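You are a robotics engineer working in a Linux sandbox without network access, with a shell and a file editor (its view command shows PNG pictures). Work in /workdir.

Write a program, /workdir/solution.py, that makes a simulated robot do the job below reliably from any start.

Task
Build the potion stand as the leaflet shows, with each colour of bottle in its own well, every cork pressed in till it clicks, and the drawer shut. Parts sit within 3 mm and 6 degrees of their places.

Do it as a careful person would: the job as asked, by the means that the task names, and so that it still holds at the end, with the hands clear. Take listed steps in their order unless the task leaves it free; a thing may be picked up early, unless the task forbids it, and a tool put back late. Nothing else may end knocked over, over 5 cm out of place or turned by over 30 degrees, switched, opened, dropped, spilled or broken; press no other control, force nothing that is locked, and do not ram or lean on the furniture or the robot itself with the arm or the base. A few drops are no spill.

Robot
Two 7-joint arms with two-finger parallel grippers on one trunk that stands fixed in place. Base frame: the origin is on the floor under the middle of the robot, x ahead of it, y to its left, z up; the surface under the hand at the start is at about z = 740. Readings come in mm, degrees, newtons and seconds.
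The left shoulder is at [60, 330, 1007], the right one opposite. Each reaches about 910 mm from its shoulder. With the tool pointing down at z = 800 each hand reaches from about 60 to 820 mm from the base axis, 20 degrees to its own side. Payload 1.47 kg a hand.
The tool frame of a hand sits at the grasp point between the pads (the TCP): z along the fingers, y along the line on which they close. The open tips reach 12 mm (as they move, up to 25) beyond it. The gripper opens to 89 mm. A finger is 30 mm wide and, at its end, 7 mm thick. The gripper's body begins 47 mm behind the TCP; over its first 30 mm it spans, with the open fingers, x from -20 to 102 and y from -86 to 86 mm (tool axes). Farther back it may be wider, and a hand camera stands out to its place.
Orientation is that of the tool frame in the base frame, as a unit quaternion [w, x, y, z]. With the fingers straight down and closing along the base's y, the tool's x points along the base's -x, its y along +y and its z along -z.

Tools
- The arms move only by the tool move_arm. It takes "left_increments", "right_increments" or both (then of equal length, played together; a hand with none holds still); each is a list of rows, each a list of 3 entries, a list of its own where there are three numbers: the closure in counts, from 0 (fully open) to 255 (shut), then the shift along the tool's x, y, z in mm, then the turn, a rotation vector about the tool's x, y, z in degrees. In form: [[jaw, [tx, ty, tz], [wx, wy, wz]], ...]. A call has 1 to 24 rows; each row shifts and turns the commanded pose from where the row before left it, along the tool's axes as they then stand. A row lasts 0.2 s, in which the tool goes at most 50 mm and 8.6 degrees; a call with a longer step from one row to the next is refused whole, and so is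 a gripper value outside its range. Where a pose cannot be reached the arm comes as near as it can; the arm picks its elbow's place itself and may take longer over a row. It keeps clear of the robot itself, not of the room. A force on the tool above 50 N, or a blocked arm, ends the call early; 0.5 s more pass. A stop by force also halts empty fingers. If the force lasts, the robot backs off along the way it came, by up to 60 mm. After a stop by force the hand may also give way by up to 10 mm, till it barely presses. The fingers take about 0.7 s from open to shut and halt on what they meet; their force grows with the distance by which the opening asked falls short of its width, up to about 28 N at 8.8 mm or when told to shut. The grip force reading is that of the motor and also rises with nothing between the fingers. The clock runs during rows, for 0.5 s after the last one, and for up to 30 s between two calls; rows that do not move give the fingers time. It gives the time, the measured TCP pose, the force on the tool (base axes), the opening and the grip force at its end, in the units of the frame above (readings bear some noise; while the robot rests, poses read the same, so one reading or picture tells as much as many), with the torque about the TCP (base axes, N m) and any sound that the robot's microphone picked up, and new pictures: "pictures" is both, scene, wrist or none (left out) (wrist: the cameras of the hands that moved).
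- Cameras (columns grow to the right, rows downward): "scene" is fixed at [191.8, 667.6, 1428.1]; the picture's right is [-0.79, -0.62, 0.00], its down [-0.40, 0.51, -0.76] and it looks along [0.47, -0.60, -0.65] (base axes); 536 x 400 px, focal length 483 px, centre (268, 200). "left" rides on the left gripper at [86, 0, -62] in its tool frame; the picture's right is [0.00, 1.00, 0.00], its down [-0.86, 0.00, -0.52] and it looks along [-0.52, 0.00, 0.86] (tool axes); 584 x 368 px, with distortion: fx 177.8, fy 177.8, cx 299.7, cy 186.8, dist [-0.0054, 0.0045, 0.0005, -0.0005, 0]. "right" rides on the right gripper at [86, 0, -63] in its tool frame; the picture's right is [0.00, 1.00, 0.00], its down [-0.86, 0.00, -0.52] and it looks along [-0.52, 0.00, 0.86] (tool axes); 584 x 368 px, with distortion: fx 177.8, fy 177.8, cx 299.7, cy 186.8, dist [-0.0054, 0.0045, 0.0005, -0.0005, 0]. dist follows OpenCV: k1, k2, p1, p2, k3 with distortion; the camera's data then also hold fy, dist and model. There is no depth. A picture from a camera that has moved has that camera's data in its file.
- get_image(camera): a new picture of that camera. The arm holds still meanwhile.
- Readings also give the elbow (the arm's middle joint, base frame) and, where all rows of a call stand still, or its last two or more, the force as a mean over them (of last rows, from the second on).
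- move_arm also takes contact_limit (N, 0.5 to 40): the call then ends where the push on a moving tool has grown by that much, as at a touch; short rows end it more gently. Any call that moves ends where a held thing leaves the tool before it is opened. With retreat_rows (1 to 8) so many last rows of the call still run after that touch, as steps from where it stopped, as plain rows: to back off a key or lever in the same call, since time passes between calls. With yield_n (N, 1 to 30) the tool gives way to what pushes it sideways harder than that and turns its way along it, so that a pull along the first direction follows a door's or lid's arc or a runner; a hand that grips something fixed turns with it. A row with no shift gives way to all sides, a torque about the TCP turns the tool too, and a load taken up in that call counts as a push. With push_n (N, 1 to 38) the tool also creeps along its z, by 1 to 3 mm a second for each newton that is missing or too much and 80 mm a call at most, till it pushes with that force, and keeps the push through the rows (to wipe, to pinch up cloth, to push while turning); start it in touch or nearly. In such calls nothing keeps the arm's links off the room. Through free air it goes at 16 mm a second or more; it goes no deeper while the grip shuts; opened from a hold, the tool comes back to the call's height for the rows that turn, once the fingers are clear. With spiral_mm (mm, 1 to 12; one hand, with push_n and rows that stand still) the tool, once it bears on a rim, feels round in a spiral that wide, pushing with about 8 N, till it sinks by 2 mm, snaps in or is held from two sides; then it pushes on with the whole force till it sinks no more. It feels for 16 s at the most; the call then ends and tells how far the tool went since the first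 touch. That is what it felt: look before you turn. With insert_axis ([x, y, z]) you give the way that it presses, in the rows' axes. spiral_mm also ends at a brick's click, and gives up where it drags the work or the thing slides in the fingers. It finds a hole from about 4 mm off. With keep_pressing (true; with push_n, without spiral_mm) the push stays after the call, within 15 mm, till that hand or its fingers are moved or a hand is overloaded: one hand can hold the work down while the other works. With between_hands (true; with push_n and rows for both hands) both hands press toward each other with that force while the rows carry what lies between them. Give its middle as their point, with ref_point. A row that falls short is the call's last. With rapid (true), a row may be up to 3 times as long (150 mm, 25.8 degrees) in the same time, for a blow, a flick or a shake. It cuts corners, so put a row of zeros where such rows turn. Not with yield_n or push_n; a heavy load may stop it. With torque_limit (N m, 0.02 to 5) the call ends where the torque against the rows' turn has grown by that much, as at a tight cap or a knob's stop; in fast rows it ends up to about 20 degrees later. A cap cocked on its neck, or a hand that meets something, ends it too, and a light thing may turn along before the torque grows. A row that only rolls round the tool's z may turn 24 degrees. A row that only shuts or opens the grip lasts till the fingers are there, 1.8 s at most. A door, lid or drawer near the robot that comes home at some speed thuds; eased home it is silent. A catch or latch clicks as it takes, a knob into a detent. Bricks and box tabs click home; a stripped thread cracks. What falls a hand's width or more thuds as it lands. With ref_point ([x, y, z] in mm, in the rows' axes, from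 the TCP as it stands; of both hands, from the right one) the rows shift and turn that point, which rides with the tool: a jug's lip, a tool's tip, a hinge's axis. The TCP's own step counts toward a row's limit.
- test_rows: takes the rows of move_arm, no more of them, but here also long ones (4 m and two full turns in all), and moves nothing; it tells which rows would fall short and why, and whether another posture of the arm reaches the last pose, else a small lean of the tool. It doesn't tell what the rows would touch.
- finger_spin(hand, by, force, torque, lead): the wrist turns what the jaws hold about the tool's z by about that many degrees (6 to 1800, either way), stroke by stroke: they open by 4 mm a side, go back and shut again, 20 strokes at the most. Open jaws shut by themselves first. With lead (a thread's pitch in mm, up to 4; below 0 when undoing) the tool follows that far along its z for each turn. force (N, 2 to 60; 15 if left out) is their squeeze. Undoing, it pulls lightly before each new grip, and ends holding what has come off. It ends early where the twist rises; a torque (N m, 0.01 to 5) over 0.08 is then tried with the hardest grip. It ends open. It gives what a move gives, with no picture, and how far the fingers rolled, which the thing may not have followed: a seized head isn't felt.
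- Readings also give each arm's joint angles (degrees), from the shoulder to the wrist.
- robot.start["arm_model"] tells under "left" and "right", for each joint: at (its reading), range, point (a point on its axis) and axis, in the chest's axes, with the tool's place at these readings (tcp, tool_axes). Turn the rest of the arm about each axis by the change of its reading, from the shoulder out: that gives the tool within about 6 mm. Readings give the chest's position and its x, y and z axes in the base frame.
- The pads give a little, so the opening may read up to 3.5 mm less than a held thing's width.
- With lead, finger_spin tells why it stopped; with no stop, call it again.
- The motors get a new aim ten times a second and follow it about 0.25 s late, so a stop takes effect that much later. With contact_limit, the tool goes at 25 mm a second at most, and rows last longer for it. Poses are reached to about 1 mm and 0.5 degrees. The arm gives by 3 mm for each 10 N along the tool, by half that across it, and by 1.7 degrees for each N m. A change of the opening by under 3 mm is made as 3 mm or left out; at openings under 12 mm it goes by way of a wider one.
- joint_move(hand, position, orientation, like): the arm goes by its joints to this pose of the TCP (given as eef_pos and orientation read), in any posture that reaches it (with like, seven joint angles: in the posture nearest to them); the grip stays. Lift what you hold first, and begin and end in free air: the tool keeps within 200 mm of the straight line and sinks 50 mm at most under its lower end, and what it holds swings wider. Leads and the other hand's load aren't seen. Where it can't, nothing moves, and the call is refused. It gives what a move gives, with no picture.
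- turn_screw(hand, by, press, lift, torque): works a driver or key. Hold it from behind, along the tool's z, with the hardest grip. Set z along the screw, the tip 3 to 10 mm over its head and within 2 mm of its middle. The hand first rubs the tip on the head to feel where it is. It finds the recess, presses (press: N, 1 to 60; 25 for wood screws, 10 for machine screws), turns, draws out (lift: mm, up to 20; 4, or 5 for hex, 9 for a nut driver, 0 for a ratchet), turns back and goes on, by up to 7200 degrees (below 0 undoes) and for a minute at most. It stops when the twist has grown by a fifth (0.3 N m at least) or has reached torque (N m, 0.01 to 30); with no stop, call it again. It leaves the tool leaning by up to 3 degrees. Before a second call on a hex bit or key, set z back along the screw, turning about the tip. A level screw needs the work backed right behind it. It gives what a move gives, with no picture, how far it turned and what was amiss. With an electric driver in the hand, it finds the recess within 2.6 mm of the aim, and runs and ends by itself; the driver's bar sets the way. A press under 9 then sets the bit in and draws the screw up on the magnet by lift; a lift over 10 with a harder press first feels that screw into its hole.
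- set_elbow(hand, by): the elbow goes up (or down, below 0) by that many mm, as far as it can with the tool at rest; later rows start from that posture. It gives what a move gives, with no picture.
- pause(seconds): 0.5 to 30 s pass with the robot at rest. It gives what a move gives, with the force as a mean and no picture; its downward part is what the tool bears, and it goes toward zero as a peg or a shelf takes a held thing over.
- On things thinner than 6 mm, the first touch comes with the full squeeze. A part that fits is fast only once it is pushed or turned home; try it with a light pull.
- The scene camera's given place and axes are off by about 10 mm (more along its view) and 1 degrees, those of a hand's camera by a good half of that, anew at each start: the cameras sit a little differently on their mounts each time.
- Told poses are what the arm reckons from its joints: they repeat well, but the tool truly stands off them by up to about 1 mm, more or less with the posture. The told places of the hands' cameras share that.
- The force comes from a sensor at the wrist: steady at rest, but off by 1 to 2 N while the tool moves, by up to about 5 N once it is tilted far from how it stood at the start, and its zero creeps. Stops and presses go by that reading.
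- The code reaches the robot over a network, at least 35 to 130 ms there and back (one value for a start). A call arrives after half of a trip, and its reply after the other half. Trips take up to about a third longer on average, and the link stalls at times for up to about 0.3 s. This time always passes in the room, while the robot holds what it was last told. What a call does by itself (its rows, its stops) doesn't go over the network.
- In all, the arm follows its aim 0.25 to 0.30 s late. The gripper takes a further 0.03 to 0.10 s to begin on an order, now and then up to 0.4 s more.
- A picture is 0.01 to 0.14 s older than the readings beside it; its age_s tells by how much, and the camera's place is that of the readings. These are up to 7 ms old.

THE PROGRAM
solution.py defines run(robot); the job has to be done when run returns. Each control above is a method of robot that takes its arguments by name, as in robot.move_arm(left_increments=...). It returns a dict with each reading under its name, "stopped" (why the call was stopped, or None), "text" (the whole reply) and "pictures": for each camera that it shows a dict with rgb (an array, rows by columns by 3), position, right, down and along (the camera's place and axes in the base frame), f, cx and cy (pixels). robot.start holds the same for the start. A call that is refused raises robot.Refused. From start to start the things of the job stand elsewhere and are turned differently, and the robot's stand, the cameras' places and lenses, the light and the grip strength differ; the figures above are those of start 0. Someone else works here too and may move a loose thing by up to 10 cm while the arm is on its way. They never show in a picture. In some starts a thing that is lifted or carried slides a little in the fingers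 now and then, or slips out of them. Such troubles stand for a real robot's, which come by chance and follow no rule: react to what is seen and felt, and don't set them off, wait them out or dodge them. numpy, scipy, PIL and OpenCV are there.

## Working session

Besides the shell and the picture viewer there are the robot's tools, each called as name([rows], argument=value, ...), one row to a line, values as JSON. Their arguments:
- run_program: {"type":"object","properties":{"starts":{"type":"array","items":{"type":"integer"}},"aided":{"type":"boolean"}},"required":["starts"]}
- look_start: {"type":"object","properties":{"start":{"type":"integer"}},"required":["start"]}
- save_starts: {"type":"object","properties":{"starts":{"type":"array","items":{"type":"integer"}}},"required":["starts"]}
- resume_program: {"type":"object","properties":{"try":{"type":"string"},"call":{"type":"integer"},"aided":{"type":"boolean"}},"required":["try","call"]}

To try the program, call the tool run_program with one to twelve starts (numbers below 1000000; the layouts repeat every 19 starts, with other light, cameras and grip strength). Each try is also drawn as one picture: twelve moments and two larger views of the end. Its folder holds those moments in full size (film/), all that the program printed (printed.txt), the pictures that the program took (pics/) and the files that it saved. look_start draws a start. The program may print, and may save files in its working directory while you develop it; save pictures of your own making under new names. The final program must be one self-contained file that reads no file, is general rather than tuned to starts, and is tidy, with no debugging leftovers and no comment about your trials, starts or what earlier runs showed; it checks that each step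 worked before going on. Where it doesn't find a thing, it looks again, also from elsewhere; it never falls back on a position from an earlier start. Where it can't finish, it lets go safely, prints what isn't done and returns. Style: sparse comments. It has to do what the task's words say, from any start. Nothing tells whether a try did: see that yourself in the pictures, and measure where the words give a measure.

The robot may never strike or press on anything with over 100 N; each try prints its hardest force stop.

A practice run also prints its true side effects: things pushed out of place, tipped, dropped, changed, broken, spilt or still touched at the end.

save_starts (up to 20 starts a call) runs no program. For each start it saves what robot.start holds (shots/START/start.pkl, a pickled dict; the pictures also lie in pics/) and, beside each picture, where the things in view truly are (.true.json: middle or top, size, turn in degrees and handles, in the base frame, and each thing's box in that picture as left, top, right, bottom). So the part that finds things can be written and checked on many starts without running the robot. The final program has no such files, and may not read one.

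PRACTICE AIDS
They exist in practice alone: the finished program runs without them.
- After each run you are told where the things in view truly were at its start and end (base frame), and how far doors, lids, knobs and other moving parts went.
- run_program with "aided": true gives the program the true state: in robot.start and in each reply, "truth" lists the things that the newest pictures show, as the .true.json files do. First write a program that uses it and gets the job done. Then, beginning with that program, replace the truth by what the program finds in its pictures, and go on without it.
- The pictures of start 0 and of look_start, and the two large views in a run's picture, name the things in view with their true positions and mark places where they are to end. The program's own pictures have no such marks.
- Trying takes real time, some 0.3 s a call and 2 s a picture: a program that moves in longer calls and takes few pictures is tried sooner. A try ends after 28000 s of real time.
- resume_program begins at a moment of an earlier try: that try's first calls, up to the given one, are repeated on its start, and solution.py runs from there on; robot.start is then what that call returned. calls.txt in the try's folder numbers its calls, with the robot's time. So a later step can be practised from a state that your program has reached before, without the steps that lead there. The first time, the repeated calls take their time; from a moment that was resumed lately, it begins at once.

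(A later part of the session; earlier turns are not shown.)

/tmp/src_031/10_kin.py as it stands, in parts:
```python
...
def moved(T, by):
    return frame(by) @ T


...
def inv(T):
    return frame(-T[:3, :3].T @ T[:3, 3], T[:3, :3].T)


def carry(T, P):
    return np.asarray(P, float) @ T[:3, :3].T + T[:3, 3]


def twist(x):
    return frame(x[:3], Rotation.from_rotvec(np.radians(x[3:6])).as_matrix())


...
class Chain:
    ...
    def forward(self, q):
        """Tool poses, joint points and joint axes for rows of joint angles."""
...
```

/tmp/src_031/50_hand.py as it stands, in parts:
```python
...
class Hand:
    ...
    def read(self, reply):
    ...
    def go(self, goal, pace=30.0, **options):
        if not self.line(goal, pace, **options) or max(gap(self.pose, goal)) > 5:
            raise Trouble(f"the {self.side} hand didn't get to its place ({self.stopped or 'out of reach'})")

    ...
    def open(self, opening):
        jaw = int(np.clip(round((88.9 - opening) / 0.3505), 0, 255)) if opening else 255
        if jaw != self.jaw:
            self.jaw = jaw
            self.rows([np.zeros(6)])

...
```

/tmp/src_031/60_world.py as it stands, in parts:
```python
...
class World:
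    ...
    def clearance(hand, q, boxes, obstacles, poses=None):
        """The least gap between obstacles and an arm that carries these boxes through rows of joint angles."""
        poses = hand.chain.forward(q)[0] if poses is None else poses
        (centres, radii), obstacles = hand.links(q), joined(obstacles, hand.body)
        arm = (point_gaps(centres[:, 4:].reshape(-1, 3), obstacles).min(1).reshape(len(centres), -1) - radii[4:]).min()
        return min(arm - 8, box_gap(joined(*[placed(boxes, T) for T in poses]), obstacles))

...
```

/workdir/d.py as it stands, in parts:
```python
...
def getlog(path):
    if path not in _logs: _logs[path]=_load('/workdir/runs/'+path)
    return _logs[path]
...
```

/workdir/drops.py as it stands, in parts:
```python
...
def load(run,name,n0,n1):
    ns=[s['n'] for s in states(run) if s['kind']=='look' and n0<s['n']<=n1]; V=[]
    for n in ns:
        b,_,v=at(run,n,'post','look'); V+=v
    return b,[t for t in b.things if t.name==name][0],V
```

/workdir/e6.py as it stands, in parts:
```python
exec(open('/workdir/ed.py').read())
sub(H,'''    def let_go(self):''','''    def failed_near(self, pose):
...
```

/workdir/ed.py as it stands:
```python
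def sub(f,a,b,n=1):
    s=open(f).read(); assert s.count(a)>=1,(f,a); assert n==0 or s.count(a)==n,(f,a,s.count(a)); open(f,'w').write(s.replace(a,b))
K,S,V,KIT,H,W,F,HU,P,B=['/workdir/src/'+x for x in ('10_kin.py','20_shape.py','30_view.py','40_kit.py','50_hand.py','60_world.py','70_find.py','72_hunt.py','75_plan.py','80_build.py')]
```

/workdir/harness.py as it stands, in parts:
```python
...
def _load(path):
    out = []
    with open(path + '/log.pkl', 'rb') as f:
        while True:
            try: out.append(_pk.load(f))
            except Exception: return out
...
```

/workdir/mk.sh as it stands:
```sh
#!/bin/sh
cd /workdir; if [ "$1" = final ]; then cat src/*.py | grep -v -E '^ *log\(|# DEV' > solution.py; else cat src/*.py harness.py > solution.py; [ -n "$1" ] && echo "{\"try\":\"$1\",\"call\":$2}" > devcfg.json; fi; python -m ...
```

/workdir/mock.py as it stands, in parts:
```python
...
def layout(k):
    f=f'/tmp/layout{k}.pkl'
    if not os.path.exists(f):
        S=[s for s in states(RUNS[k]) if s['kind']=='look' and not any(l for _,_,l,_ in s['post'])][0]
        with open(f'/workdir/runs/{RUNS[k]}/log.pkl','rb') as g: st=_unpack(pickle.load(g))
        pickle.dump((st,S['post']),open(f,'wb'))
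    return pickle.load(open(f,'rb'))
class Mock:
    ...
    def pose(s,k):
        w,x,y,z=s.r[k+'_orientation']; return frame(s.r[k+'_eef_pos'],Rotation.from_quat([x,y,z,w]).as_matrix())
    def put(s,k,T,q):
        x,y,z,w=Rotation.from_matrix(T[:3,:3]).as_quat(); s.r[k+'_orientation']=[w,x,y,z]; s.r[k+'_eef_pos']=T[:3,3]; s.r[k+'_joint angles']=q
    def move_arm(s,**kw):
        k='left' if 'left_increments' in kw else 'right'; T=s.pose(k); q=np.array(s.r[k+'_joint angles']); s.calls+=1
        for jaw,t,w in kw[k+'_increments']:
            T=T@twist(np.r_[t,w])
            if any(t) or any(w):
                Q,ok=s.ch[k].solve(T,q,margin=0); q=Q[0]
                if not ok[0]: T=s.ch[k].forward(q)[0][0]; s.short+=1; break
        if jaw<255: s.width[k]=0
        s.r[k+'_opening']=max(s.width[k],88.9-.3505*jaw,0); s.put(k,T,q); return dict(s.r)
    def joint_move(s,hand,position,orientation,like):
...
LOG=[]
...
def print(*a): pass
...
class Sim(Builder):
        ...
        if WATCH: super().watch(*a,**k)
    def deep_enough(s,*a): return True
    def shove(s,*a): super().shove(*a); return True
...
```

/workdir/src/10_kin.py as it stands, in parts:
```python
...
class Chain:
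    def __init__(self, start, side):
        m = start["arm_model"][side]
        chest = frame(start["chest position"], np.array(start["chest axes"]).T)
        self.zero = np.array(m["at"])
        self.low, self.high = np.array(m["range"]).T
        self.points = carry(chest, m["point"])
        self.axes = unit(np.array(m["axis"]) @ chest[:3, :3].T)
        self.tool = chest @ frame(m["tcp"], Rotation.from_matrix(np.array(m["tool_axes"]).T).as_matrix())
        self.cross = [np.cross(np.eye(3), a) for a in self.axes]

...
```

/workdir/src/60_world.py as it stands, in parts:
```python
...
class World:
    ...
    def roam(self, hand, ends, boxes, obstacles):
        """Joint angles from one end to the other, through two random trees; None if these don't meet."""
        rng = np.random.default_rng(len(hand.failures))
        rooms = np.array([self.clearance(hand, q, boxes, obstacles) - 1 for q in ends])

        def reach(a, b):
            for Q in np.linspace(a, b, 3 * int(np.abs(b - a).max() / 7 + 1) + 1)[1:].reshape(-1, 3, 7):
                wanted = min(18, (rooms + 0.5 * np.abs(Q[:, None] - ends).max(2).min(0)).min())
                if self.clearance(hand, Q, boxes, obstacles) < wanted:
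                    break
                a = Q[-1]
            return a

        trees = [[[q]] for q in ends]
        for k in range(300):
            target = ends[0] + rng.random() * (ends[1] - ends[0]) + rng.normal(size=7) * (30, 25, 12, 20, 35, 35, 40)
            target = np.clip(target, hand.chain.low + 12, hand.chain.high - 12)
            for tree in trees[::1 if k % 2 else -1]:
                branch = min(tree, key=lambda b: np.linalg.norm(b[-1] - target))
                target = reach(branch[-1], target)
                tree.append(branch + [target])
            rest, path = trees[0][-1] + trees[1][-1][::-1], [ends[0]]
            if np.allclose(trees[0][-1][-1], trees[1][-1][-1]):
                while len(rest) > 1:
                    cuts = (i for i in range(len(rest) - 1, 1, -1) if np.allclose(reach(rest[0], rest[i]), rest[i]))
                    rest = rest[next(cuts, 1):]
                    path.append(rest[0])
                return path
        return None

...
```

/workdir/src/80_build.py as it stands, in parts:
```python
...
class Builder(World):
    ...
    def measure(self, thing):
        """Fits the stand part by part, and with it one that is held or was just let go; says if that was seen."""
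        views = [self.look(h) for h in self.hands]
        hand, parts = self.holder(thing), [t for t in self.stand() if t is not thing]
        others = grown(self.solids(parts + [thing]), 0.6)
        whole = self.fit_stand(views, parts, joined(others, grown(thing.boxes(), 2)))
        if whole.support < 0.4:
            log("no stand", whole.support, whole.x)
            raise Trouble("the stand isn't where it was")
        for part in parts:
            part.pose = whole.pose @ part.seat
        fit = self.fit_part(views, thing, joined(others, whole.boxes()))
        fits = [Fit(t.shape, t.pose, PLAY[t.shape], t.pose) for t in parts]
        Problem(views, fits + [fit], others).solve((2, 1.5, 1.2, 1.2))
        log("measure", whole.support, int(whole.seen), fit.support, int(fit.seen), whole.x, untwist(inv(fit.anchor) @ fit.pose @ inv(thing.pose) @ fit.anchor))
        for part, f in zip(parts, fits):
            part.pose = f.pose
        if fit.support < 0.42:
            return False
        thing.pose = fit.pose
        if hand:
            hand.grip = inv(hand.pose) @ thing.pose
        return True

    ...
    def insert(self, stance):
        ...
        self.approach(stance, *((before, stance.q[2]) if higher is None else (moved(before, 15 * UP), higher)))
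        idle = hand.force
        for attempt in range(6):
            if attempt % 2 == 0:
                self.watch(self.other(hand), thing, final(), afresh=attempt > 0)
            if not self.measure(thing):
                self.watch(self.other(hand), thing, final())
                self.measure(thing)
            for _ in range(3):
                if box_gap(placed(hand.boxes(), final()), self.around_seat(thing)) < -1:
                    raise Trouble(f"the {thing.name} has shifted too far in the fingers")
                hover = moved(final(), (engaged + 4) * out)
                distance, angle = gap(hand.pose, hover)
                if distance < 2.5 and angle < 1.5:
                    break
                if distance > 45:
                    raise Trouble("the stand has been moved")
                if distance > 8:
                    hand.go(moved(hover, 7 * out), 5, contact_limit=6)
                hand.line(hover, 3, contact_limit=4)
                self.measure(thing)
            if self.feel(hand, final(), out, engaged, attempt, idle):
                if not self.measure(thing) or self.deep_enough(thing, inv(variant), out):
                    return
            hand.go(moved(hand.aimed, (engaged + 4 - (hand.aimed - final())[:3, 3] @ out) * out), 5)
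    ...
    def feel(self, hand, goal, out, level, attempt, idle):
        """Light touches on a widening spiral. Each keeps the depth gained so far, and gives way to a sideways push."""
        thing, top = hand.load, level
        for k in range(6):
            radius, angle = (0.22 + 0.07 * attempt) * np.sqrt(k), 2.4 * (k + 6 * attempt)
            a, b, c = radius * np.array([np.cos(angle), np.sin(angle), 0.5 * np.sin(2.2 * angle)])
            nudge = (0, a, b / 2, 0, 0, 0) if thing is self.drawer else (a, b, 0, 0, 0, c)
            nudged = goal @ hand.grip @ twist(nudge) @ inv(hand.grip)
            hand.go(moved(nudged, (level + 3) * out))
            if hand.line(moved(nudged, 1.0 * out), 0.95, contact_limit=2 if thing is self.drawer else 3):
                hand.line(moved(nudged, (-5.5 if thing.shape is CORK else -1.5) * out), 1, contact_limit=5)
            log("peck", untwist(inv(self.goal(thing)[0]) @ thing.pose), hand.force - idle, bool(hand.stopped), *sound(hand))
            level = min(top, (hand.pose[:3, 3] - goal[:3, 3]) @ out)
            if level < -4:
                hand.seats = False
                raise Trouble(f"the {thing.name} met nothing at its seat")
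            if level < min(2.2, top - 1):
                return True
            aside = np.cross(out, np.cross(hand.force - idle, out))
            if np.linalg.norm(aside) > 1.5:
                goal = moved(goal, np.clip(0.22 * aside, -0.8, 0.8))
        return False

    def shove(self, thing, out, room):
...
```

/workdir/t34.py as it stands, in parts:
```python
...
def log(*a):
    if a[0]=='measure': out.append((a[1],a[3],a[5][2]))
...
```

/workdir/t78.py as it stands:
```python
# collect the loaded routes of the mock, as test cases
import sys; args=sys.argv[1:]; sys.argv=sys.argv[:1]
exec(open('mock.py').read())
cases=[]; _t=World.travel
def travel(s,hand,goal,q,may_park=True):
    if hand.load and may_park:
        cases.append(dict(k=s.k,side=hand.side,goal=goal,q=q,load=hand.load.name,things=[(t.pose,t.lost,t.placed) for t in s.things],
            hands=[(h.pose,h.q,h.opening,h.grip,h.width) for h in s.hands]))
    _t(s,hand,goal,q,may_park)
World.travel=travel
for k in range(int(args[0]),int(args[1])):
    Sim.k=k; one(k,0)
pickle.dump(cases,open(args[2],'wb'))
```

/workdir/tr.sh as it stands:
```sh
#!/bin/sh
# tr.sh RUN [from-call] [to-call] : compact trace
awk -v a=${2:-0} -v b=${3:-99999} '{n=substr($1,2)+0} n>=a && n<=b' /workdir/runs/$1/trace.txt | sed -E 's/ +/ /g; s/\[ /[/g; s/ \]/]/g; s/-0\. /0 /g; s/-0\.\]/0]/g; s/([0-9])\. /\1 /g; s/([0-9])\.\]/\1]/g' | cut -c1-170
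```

```bash
kill -- -$(cat /tmp/bash_jobs.1000/ce2e541aa6e8/pid); cd /workdir && sed -i 's/^    def deep_enough(s,\*a): return True/    def deep_enough(s,*a): return True\n    def feel(s,hand,goal,*a): hand.go(goal); return True/' mock.py && export OMP_NUM_THREADS=1; time (python t78.py 0 10 /tmp/c1.pkl & python t78.py 10 19 /tmp/c2.pkl; wait)
```

```text
0 L0 19s calls 396 short 0 ev 0 {} ok  
10 L10 29s calls 399 short 0 ev 0 {'set down': 1} ok  
1 L1 24s calls 387 short 0 ev 0 {} ok  
11 L11 18s calls 405 short 0 ev 0 {} ok  
12 L12 26s calls 407 short 0 ev 0 {} ok  
2 L2 39s calls 420 short 0 ev 0 {'set down': 1} ok  
13 L13 24s calls 440 short 0 ev 0 {'set down': 1} ok  
3 L3 23s calls 415 short 0 ev 0 {'set down': 1} ok  
14 L14 28s calls 431 short 0 ev 0 {'set down': 2} ok  
4 L4 23s calls 411 short 0 ev 0 {'set down': 1} ok  
15 L15 24s calls 417 short 0 ev 0 {} ok  
5 L5 28s calls 423 short 0 ev 0 {'set down': 1} ok  
16 L16 20s calls 397 short 0 ev 0 {} ok  
6 L6 35s calls 418 short 0 ev 0 {'set down': 1} ok  
17 L17 32s calls 397 short 0 ev 0 {} ok  
18 L18 23s calls 407 short 0 ev 0 {} ok  
7 L7 34s calls 422 short 0 ev 0 {'set down': 1} ok  
8 L8 42s calls 444 short 0 ev 0 {'set down': 1} ok  
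9 L9 43s calls 446 short 0 ev 0 {'set down': 2} ok  
real	5m10.016s
user	8m45.558s
sys	0m3.753s
```

```bash
cd /workdir && cat > t79.py <<'E'
import sys; args=sys.argv[1:]; sys.argv=sys.argv[:1]
exec(open('mock.py').read())
cases=pickle.load(open('/tmp/c1.pkl','rb'))+pickle.load(open('/tmp/c2.pkl','rb'))
def setup(c):
    b=Sim(c['k'],0,0)
    for t,(p,l,pl) in zip(b.things,c['things']): t.pose,t.lost,t.placed=p,l,pl
    for h,(p,q,o,g,w) in zip(b.hands,c['hands']):
        h.pose=h.aimed=p; h.q,h.opening,h.grip,h.width=q,o,g,w; b.robot.put(h.side,p,q); b.robot.r[h.side+'_opening']=o
        h.jaw=255
    h=getattr(b,c['side']); h.load=[t for t in b.things if t.name==c['load']][0]; b.robot.width[h.side]=h.width
    return b,h
def fly(c):
    b,h=setup(c); P=[h.pose[:3,3]]; Qs=[h.q]; jm=b.robot.joint_move
    def j(hand,position,orientation,like):
        if hand==h.side:
            Q=np.linspace(h.q,like,8); P.extend(h.chain.forward(Q)[0][:,:3,3]); Qs.extend(Q)
        return jm(hand,position,orientation,like)
    b.robot.joint_move=j; LOG.clear(); t=time.time(); q0=h.q
    try: b.travel(h,c['goal'],c['q'])
    except Trouble as e: _bi.print(e); return None
    P=np.array(P+[h.pose[:3,3]]); B=carry(inv(b.board.pose),P)
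    return dict(z=B[:,2].max(),x0=B[:,0].min(),x1=B[:,0].max(),length=np.linalg.norm(np.diff(P,axis=0),axis=1).sum(),t=time.time()-t,roam=any(l[0]=='roam' and l[1]==h.side and l[2] for l in LOG),calls=b.robot.calls,q0=q0,q1=c['q'],name=c['load'],side=h.side,k=c['k'],tilt=h.chain.forward(np.array(Qs))[0][:,2,2].max())
if args:
    R=[dict(r,i=i) for i,r in enumerate(map(fly,cases)) if r]
    for key in 'z','x0','x1','length','t','calls','tilt': _bi.print(key,np.quantile([r[key] for r in R],[0,.03,.1,.25,.5,.75,.9,.97,1]))
    _bi.print(len(R),len(cases),'roamed',np.mean([r['roam'] for r in R]))
    for r in sorted(R,key=lambda r:-r['z'])[:int(args[0])]: _bi.print(r['i'],r['k'],r['side'][0],r['name'][:12],round(r['z']),r['roam'],r['q0'].round().astype(int),r['q1'].round().astype(int))
    if len(args)>1: _bi.print(layout(0)[0]['arm_model']['left']['range'])
E
time python t79.py 30 1
```

```text
z [106.83 161.83 174.98 215.72 276.76 410.44 676.86 903.37 955.09]
x0 [-364.46 -241.9  -214.51 -176.87 -119.98  -48.83   -4.09   42.97   43.56]
x1 [-108.71  -58.62  -41.46  -27.42   14.23   54.54  125.31  206.61  314.39]
length [ 159.22  180.14  180.45  426.13  516.41  883.57 1424.92 2191.46 2655.84]
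t [0.02 0.02 0.03 0.09 0.26 0.53 0.86 1.38 2.12]
calls [ 3.  3.  3.  4.  5.  6.  8.  9. 12.]
tilt [-1.   -1.   -1.   -0.91 -0.71 -0.5  -0.    0.48  0.87]
317 317 roamed 0.34069400630914826
130 7 l cork of the  955 True [ 23  53   1  70 -37  54  96] [ 54  46   1  90  87 -44 127]
224 13 l yellow bottl 954 True [  9  22  -3 121  32  23 120] [  39    7    1  123  -22   36 -125]
261 15 l green bottle 940 True [ 12  26  -3 117  17  18 154] [  33   13    1  123  -23   30 -127]
161 9 l red bottle 939 True [  8  28  -2 110  31  33 103] [  37    4    1  135  -17   22 -146]
70 4 r sign 930 True [ 5 46  0 76 14 57 87] [ 26  53   0  36  11  85 115]
129 7 l cork of the  923 True [ 17  24   0 115  -4  71  -6] [ 48  36  -4 104  48 -25 -31]
243 14 l pink bottle 922 True [  -1   30   -1  112   85   30 -120] [ 35  18   1 114 -65  41 106]
128 7 l cork of the  918 True [ -6  17   0 125  -1  68  -2] [ 42  32  -3 113  34 -27 -20]
240 14 r sign 907 True [11 43  0 82 15 54 90] [ 30  60   8  25   4  89 122]
121 7 r sign 905 True [-3 52  0 67 14 63 83] [ 19  51   0  40  11  85 110]
123 7 l yellow bottl 901 True [-12  20  -1 123  37  53  47] [ 40  36  -2 113  30 -30 -16]
241 14 r drawer 901 True [12 59  0 54  0 67 25] [ 45  38   0  89   0  52 134]
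191 11 r drawer 896 True [   4   41    0   86    0   53 -159] [ 46  15   1 127   0  38 137]
276 16 l pink bottle 892 True [  17   21    2  123  -27   20 -131] [  48   33    0   85  -19   50 -122]
209 12 l pink bottle 888 True [ -20   17   -1  130   54   59 -141] [ 36  26   2 104 -68  29  94]
295 17 l blue bottle 881 True [  -3   32    0  109   86   28 -118] [ 48  29   1 102 -54  61 121]
45 2 l cork of the  881 True [  16   23    0  121   32   74 -154] [ 49  14   2 117 -70  24 -88]
110 6 l red bottle 877 True [ -17   31    0  111   50   64 -138] [  24   24    4  127  -30  -17 -162]
210 12 l green bottle 876 True [ 10  41  -3 110   4 -16   0] [ 37  23   1 113 -79  28 108]
111 6 l blue bottle 873 True [  2  42   2 108 -43 -18  27] [ 54  49   0  69 -48  73 113]
246 14 l blue bottle 863 True [ -15   29   -1  114   81   37 -124] [ 44  27   1 105 -55  59 121]
195 11 l red bottle 811 True [-35 -11  -1 161  32  52  33] [ 68  29   0 137  77 -55 -16]
208 12 r yellow bottl 809 True [  64   70    0   35    0   75 -114] [  44   33    0  118 -134   68  159]
162 9 l blue bottle 786 True [  7  16   3 126 -35  34 -84] [ 49  18   1 112 -27  46 -92]
4 0 r sign 775 True [-4 70 -1 38 37 79 74] [17 55  0 40 36 77 98]
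148 8 l cork of the  771 True [-21  27   2 142 -71 -39  14] [ 64  10   1 125 -57  57 -57]
58 3 l red bottle 722 True [ -31   29    0  113   34   74 -150] [  19    8   -2  153  -44  -29 -160]
274 16 r drawer 717 True [ -12   22    0  117    0   41 -116] [ 32  10   1 134   0  36 123]
230 13 l cork of the  712 True [  -7   25   -3  149 -120  -49    6] [ 54  13   1 116 -58  54 -69]
141 8 l pink bottle 711 True [ -13   18    0  128   21   76 -164] [ 62  20   1 110 -55  59 117]
[[-175.0, 175.0], [-116.0, 118.0], [-175.0, 175.0], [-3.0, 181.0], [-175.0, 175.0], [-95.0, 178.0], [-175.0, 175.0]]
real	2m0.060s
user	3m25.256s
sys	0m1.099s
```

```bash
cd /workdir && python - <<'E'
exec(open('/workdir/ed.py').read())
sub(W,'''        """Joint angles from one end to the other, through two random trees; None if these don't meet."""
''','''        """Joint angles from one end to the other, through two random trees; None if these don't meet.

        The hand strays from the box between its ends only as far as it has to."""
''')
sub(W,'''        rooms = np.array([self.clearance(hand, q, boxes, obstacles) - 1 for q in ends])
''','''        rooms = np.array([self.clearance(hand, q, boxes, obstacles) - 1 for q in ends])
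        low, high = np.sort(hand.chain.forward(ends)[0][:, :3, 3], axis=0)
''')
sub(W,'''                if self.clearance(hand, Q, boxes, obstacles) < wanted:
                    break
''','''                poses = hand.chain.forward(Q)[0]
                strayed = np.maximum(low - poses[:, :3, 3], poses[:, :3, 3] - high).max()
                if strayed > 60 + 2 * k or self.clearance(hand, Q, boxes, obstacles, poses) < wanted:
                    break
''')
sub(W,'''        for k in range(300):
            target = ends[0] + rng.random() * (ends[1] - ends[0]) + rng.normal(size=7) * (30, 25, 12, 20, 35, 35, 40)
''','''        for k in range(400):
            noise = rng.normal(size=7) * (30, 25, 12, 20, 35, 35, 40) * min(1, 0.3 + k / 150)
            target = ends[0] + rng.random() * (ends[1] - ends[0]) + noise
''')
E
export OMP_NUM_THREADS=1; time python t79.py 22
```

```text
z [106.83 154.79 174.96 202.49 241.32 290.91 308.62 349.4  541.25]
x0 [-413.43 -237.8  -199.12 -145.02  -93.43  -45.46   -4.05   42.97   43.56]
x1 [-108.71  -58.62  -42.39  -27.45    9.55   42.83   97.58  131.26  203.62]
length [ 159.22  180.14  180.45  417.92  484.87  631.31  787.64 1002.1  2156.87]
t [0.02 0.03 0.03 0.08 0.22 0.56 0.93 1.35 5.61]
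calls [ 3.  3.  3.  4.  5.  6.  8.  9. 12.]
tilt [-1.   -1.   -1.   -0.94 -0.88 -0.68 -0.49 -0.    0.02]
317 317 roamed 0.34069400630914826
212 12 r blue bottle 541 True [  47   34    0  106   89   23 -115] [  5  23   8 126 -62 -20  37]
230 13 l cork of the  428 True [  -7   25   -3  149 -120  -49    6] [ 54  13   1 116 -58  54 -69]
276 16 l pink bottle 390 True [  17   21    2  123  -27   20 -131] [  48   33    0   85  -19   50 -122]
96 5 l cork of the  383 True [-6 35  0 96  0 48 -1] [ 62  34   0 116 -81  95 150]
8 0 l green bottle 375 True [  9  41  -1 110  19 -18 -11] [ 30  26   1 109 -80  24 104]
228 13 l blue bottle 373 True [  7  15   0 125 -21  54 -41] [ 49  16   1 115 -28  44 -91]
305 18 r sign 351 False [ -1  25   0 111   0  45  87] [ 26  15   0  95   0  70 114]
36 2 r sign 351 False [ -5  20   0 119   0  41  84] [ 24   7   0 106   0  68 113]
20 1 r sign 351 False [-2 36  0 93  0 51 86] [ 22  27   0  78   0  76 110]
273 16 r sign 351 False [ -5  27   0 107   0  45  86] [ 22  17   0  92   0  71 113]
144 8 l blue bottle 348 True [ -39   12   -2  151 -145  -43   19] [ 69  19   0 125 -86  55 -43]
295 17 l blue bottle 341 True [  -3   32    0  109   86   28 -118] [ 48  29   1 102 -54  61 121]
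210 12 l green bottle 341 True [ 10  41  -3 110   4 -16   0] [ 37  23   1 113 -79  28 108]
243 14 l pink bottle 334 True [  -1   30   -1  112   85   30 -120] [ 35  18   1 114 -65  41 106]
56 3 l pink bottle 333 True [ 23  14   1 126 -22  52 135] [ 38  10   1 120 -19  35  48]
316 18 l cork of the  332 False [ 25  27   0 110   0  43 -46] [  63   26    0  129 -132   72  161]
28 1 l cork of the  332 False [ 29  27   0 108 -10  73 -15] [ 59  36  -1 102  75 -35 -48]
46 2 l cork of the  330 False [ 34  31   1 111 -62  53 130] [ 60  18   1 116 -66  44 -69]
231 13 l cork of the  330 False [  8  28   1 117 -73  44 129] [ 56  10   1 125 -61  52 -60]
298 17 l cork of the  326 False [ 14  41   0  90 -36  58 117] [ 46  16   0 124 -87  52 -47]
281 16 l cork of the  323 False [ 26  20   0 120 -15  68 -19] [ 63  33  -1 108  72 -36 -44]
3 0 r two-well she 322 True [  4  30   0 105  21  47  76] [ 25  54   0  51  15  71 108]
real	2m4.006s
user	2m2.997s
sys	0m0.972s
```

```bash
cd /workdir && export OMP_NUM_THREADS=1; (python mock.py 100 106 0.2 w > /tmp/m1.txt 2>&1 &) ; (python mock.py 106 112 0.2 w > /tmp/m2.txt 2>&1 &) ; ./tr.sh 032_start68 295 480 | grep -v -E "  part|\] part|roam" | cut -c1-140 | awk 'NR<30 || NR>50' | head -75
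```

```text
[295 414s] confirm 0.78 320 [0.3 -0.3 -0.3 0.4 0.3 -0.2]
[298 418s] closed 4.1 3.8 [0.2 -0.2 0.1 0 -0.1 -0.1] [-0.4 0 0.6]
[299 419s] insert r tilt0 az-68 cam0.0 room2.1 +9
[312 442s] watch 3.96 [-0.8 34.8 0 97 55.8 99.1 40.5]
[317 448s] measure 0.76 1036 0.78 358 [0.1 0.2 0.8 0 0.1 -0.1] [-0.4 0.1 0.7 2 -1 -0.3]
[321 451s] measure 0.74 945 0.73 305 [-0.1 0.2 0.8 0 0 -0.1] [0.2 0 -0.4 -0.1 -0.6 -0.3]
[323 455s] peck [-14.6 0.2 0.3 0.2 -0.2 0.3] [0.1 0 1] True
[325 458s] peck [-15.5 -0.1 0.5 -0.1 0.1 -0.2] [0.1 -0.1 1.3] True
[327 460s] peck [-18.6 0.2 0.5 -0.1 -0.1 0.2] [0.5 0.3 1.3] True
[329 462s] peck [-21.5 0.2 0.1 0 0 0.2] [0.4 0.3 1.5] True
[331 464s] peck [-22 -0.3 0.3 0 0 0.2] [0 0.3 1.6] True
[333 466s] peck [-20.9 0.4 0.3 0 0 0.2] [0.5 0.1 1.1] True
[336 467s] measure 0.74 950 0.77 310 [-0.2 0 0.7 0 0 0] [0.1 0 0 -0.1 0.2 0.2]
[338 469s] peck [-23.2 -0.4 0.6 -0.3 0 0] [0.3 0.1 1.7] True
[340 472s] peck [-19.8 -0.3 0.3 -0.3 0 0] [0.2 0.1 1.6] True
[342 474s] peck [-21.2 -0.5 0.6 -0.3 0 -0.2] [0.3 -0.2 1] True
[344 476s] peck [-21.4 -0.8 0.5 0.2 0.3 -0.2] [0.2 0 0.7] True
[346 478s] peck [-21.1 0.7 0.2 0.2 0.3 -0.2] [0.4 0 1.3] True
[348 483s] peck [-7.8 0.2 0.4 0 -0.1 -0.2] [0.2 -0.1 0.8] True
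[349 485s] watch 3.45 [7.2 0.2 0 136.4 46 52.9 -120.5]
[356 494s] measure 0.79 1022 0.75 318 [0.1 0.3 0.2 -0.1 0 -0.1] [-0.3 -0.8 0.5 0 -0.2 -0.1]
[358 497s] peck [-22.3 0.1 0.4 0.1 -0.1 -0.1] [0.5 -0.3 1.3] True
[360 499s] peck [-22.6 0 0.3 0.1 -0.2 0] [-0.3 -0.6 3] True
[362 501s] peck [-23.4 -0.6 0.7 0 0.1 0] [0.4 0 1.2] True
[364 503s] peck [-19 -0.4 0.5 0.1 0 0] [0.4 0.4 1.3] True
[366 505s] peck [-22.8 0.4 0.4 0.2 -0.1 0.2] [-0.1 -0.2 1.8] True
[368 508s] peck [-22.6 -1.2 0.6 0.1 0.2 0.2] [0 -0.4 1.7] True
[371 509s] measure 0.79 1011 0.75 312 [0.1 0.2 0.2 -0.1 0 -0.2] [-0.2 0.4 -0.1 -0.1 -0.1 0.1]
[373 512s] peck [-16.9 0.1 0.3 0.3 -0.3 0.1] [-0.5 0 3.8] True
[419 569s] hand over r tilt68 az142 cam-0.2 room8.0 +9 l tilt23 az-68 cam-0.2 room8.0 +12 False
[432 584s] held 0.79 [0.3 -0.7 -1.4 -1.1 0.1 -0.6]
[435 589s] closed 31.6 31.7 [0 0.1 -0.2 -0.2 0.2 0.1] [-1 -2.8 1.2]
[437 592s] hand over l tilt70 az-130 cam-0.8 room8.0 +9 r tilt63 az130 cam0.8 room8.0 +12 True
[449 606s] held 0.67 [-1.1 -0.6 0.5 0.8 2.1 0]
[452 611s] closed 4.1 3.8 [-0.2 -0.7 -0.4 -0.3 0 -0.1] [3 3.2 2.3]
[454 614s] insert r tilt0 az102 cam0.0 room2.5 +9
[463 627s] watch 5.64 [13.2 43.5 0 70.7 25.7 90.4 -136.3]
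[468 633s] measure 0.8 1195 0.8 307 [0.5 -0.2 0.7 0 0.1 0] [0.9 -0.4 -0.3 0 -0.9 -0.1]
[472 636s] measure 0.79 1104 0.88 210 [0.1 0.1 0.7 -0.1 0 0.1] [-0.5 0.5 0.1 0.1 0 -0.1]
[475 644s] peck [1.1 -0.8 -1 0 0.1 -0.3] [-0.1 -0.1 -0.1] False
[477 644s] measure 0.81 1018 0.85 68 [0.1 0 0.7 0 0.1 0.1] [-0.3 0.1 0 -0.2 -0.5 0.1]
[477 644s] short [-1.4 -0.5]
[479 647s] shove l tilt35 az0 cam-0.6 room8.0 +2
```

```bash
cd /workdir && cat > t80.py <<'E'
import re,glob,numpy as np,collections
np.set_printoptions(precision=1,suppress=True,linewidth=200)
D=collections.defaultdict(list)
for f in sorted(glob.glob('runs/03[02]_*/trace.txt')+glob.glob('runs/02[6-9]_*/trace.txt')):
    name=None
    for l in open(f):
        m=re.search(r'\] pick (.*) [lr] tilt',l)
        if m: name=m.group(1); name='cork' if 'cork' in name else name.split()[-1]
        if '] peck' in l and 'True' in l:
            a=[np.array(x.split(),float) for x in re.findall(r'\[([-\d\. e+]+)\]',l)]; D[name].append((f[5:16],a[0][:3],a[1]))
for k,v in D.items():
    F=np.array([x[2] for x in v]); ax=0 if k=='drawer' else 2
    print(k,len(v),np.quantile(F[:,ax],[0,.1,.25,.5,.75,.9,1]))
by=collections.defaultdict(list)
for r,p,f in D['drawer']: by[r].append(np.r_[p[0],f])
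for r,v in by.items(): v=np.array(v); print(r,len(v),'level',np.quantile(v[:,0],[0,.5,1]),'F median',np.median(v[:,1:],0),'min',v[:,1:].min(0),'max',v[:,1:].max(0))
E
python t80.py; python - <<'E'
exec(open('/workdir/d.py').read())
L=getlog('032_start68')
for n in range(321,334):
    nm,kw,r=L[n]
    if nm=='move_arm': _bi.print(n,len(kw['right_increments']),kw.get('contact_limit'),r['right_eef_pos'],r['right_wrist_force'],r['right_wrist_torque'],r['stopped'])
E
```

```text
side 205 [-1.  -0.5 -0.1  0.3  0.7  1.1  1.7]
bottle 37 [-1.6 -0.7 -0.3  0.   0.5  0.9  2. ]
drawer 150 [-1.9 -1.2 -0.8 -0.4  0.2  0.5  1. ]
sign 23 [0.  0.2 0.3 0.6 0.7 0.9 1.1]
shelf 5 [-0.3 -0.2 -0.1  0.6  0.8  0.8  0.8]
cork 13 [-0.1  0.3  0.4  0.6  0.8  0.9  1.1]
026_start33 6 level [-18.7 -18.3 -10.5] F median [-0.1 -0.2  0.2] min [-0.3 -0.4  0. ] max [0.4 0.1 0.3]
030_start47 108 level [-24.4 -21.2  -6.6] F median [-0.6 -0.7  2.4] min [-1.9 -1.6 -0.9] max [1.  0.9 4.2]
032_start68 36 level [-23.4 -20.   -7.8] F median [0.3 0.  1.3] min [-0.5 -0.6  0.2] max [0.8 0.9 3.8]
322 1 None [393.7, 19.4, 793.7] [-0.3, 0.1, 0.0] [0.0, -0.04, 0.0] None
323 24 2 [401.7, 19.0, 793.4] [-0.1, 0.0, 0.9] [0.03, -0.11, -0.02] stopped in row 11 (right hand): the force on the tool changed by as much as was asked; the commanded pose now lies on the row's line, as far along as the tool got
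324 1 None [398.3, 19.0, 793.6] [-0.5, -0.1, 1.5] [0.04, -0.04, 0.0] None
325 18 2 [401.1, 19.0, 793.6] [-0.1, -0.1, 1.2] [0.04, -0.09, -0.02] stopped in row 5 (right hand): the force on the tool changed by as much as was asked; the commanded pose now lies on the row's line, as far along as the tool got
326 1 None [397.6, 19.4, 793.4] [0.5, 0.4, 1.5] [0.07, -0.09, 0.0] None
327 19 2 [397.8, 19.2, 793.5] [0.3, 0.3, 1.2] [0.03, -0.06, -0.02] stopped in row 3 (right hand): the force on the tool changed by as much as was asked; the commanded pose now lies on the row's line, as far along as the tool got
328 1 None [394.9, 19.2, 793.0] [0.9, -0.4, 2.6] [0.03, -0.13, -0.07] None
329 22 2 [394.9, 19.2, 793.2] [0.2, 0.3, 1.4] [0.04, -0.08, -0.01] stopped in row 3 (right hand): the force on the tool changed by as much as was asked; the commanded pose now lies on the row's line, as far along as the tool got
330 1 None [394.5, 18.9, 793.0] [0.7, 0.6, 2.0] [0.08, -0.13, -0.01] None
331 23 2 [394.4, 18.7, 793.4] [-0.2, 0.3, 1.5] [0.03, -0.08, 0.0] stopped in row 4 (right hand): the force on the tool changed by as much as was asked; the commanded pose now lies on the row's line, as far along as the tool got
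332 1 None [394.3, 19.6, 793.2] [0.3, -0.4, 2.3] [0.05, -0.16, -0.05] None
333 23 2 [395.5, 19.4, 793.4] [0.3, 0.1, 1.0] [0.02, -0.06, -0.02] stopped in row 5 (right hand): the force on the tool changed by as much as was asked; the commanded pose now lies on the row's line, as far along as the tool got
```

```bash
cd /workdir && python - <<'E'
exec(open('/workdir/ed.py').read())
sub(B,'''            nudged = goal @ hand.grip @ twist(nudge) @ inv(hand.grip)
            hand.go(moved(nudged, (level + 3) * out))
''','''            for _ in range(3):
                nudged = goal @ hand.grip @ twist(nudge) @ inv(hand.grip)
                hand.go(moved(nudged, (level + 3) * out))
                aside = np.cross(out, np.cross(hand.force - idle, out))
                log("aside", aside)
                if np.linalg.norm(aside) < 1.3:
                    break
                goal = moved(goal, np.clip(0.3 * aside, -0.8, 0.8))
''')
sub(B,'''            aside = np.cross(out, np.cross(hand.force - idle, out))
            if np.linalg.norm(aside) > 1.5:
                goal = moved(goal, np.clip(0.22 * aside, -0.8, 0.8))
        return False
''','''        return False
''')
E
./mk.sh; cat > t81.py <<'E'
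# sideways force at rest before each peck, against the force at the approach
exec(open('/workdir/d.py').read())
import re
out=[]
for run in sys.argv[1:]:
    L=_load('runs/'+run); name=None; idle=None
    for l in open(f'runs/{run}/trace.txt'):
        n=int(l[1:].split()[0]); m=re.search(r'\] pick (.*) [lr] tilt',l)
        if m: name=m.group(1); name='cork' if 'cork' in name else name.split()[-1]
        if '] insert' in l: side={'l':'left','r':'right'}[l.split('insert ')[1][0]]; idle=None; k=0
        if '] watch' in l and idle is None and name:
            while side+'_wrist_force' not in L[n][2]: n-=1
            idle=np.array(L[n][2][side+'_wrist_force'])
        if '] peck' in l:
            while 'contact_limit' in L[n][1]: n-=1
            f=np.array(L[n][2][side+'_wrist_force'])-idle; f[0 if name=='drawer' else 2]=0; out.append((run,name,k,np.linalg.norm(f),f)); k+=1
for nm in 'side','shelf','sign','drawer','bottle','cork':
    for first in True,False:
        v=[o[3] for o in out if o[1]==nm and (o[2]==0)==first]
        if v: _bi.print(nm,'first' if first else 'later',len(v),np.quantile(v,[.1,.5,.75,.9,.97,1]))
E
python t81.py $(cd runs; ls -d 030_* 032_*); cat /tmp/m1.txt /tmp/m2.txt
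```

```text
side first 32 [0.1  0.22 0.33 0.41 0.45 0.45]
side later 41 [0.14 0.22 0.32 0.5  0.63 0.71]
shelf first 32 [0.1  0.22 0.22 0.3  0.32 0.36]
shelf later 1 [0.28 0.28 0.28 0.28 0.28 0.28]
sign first 16 [0.05 0.3  0.34 0.47 0.55 0.58]
sign later 6 [0.48 0.61 0.66 0.7  0.71 0.72]
drawer first 20 [0.1  0.29 0.4  0.5  0.57 0.61]
drawer later 140 [1.07 3.02 4.26 5.03 6.06 6.97]
bottle first 80 [0.1  0.22 0.36 0.51 0.67 0.73]
bottle later 7 [0.06 0.2  0.37 0.53 0.56 0.57]
cork first 80 [0.1  0.3  0.36 0.51 0.67 0.89]
cork later 13 [0.1  0.22 0.36 0.39 0.43 0.45]
```

```bash
cd /workdir; cat /tmp/m1.txt /tmp/m2.txt; ps aux | grep mock | head; ls src; wc -l src/*.py solution.py
```

```text
100 L5 79s calls 558 short 0 ev 6 {'set down': 2} ok  
106 L11 53s calls 556 short 0 ev 4 {'hand over': 1} ok  
agent    11393  0.0  0.0   4320  2640 ?        S    10:52   0:00 grep mock
10_kin.py
20_shape.py
30_view.py
40_kit.py
50_hand.py
60_world.py
70_find.py
72_hunt.py
75_plan.py
80_build.py
   148 src/10_kin.py
   137 src/20_shape.py
   228 src/30_view.py
   144 src/40_kit.py
   170 src/50_hand.py
   256 src/60_world.py
   184 src/70_find.py
   127 src/72_hunt.py
   191 src/75_plan.py
   708 src/80_build.py
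  2385 solution.py
  4678 total
```

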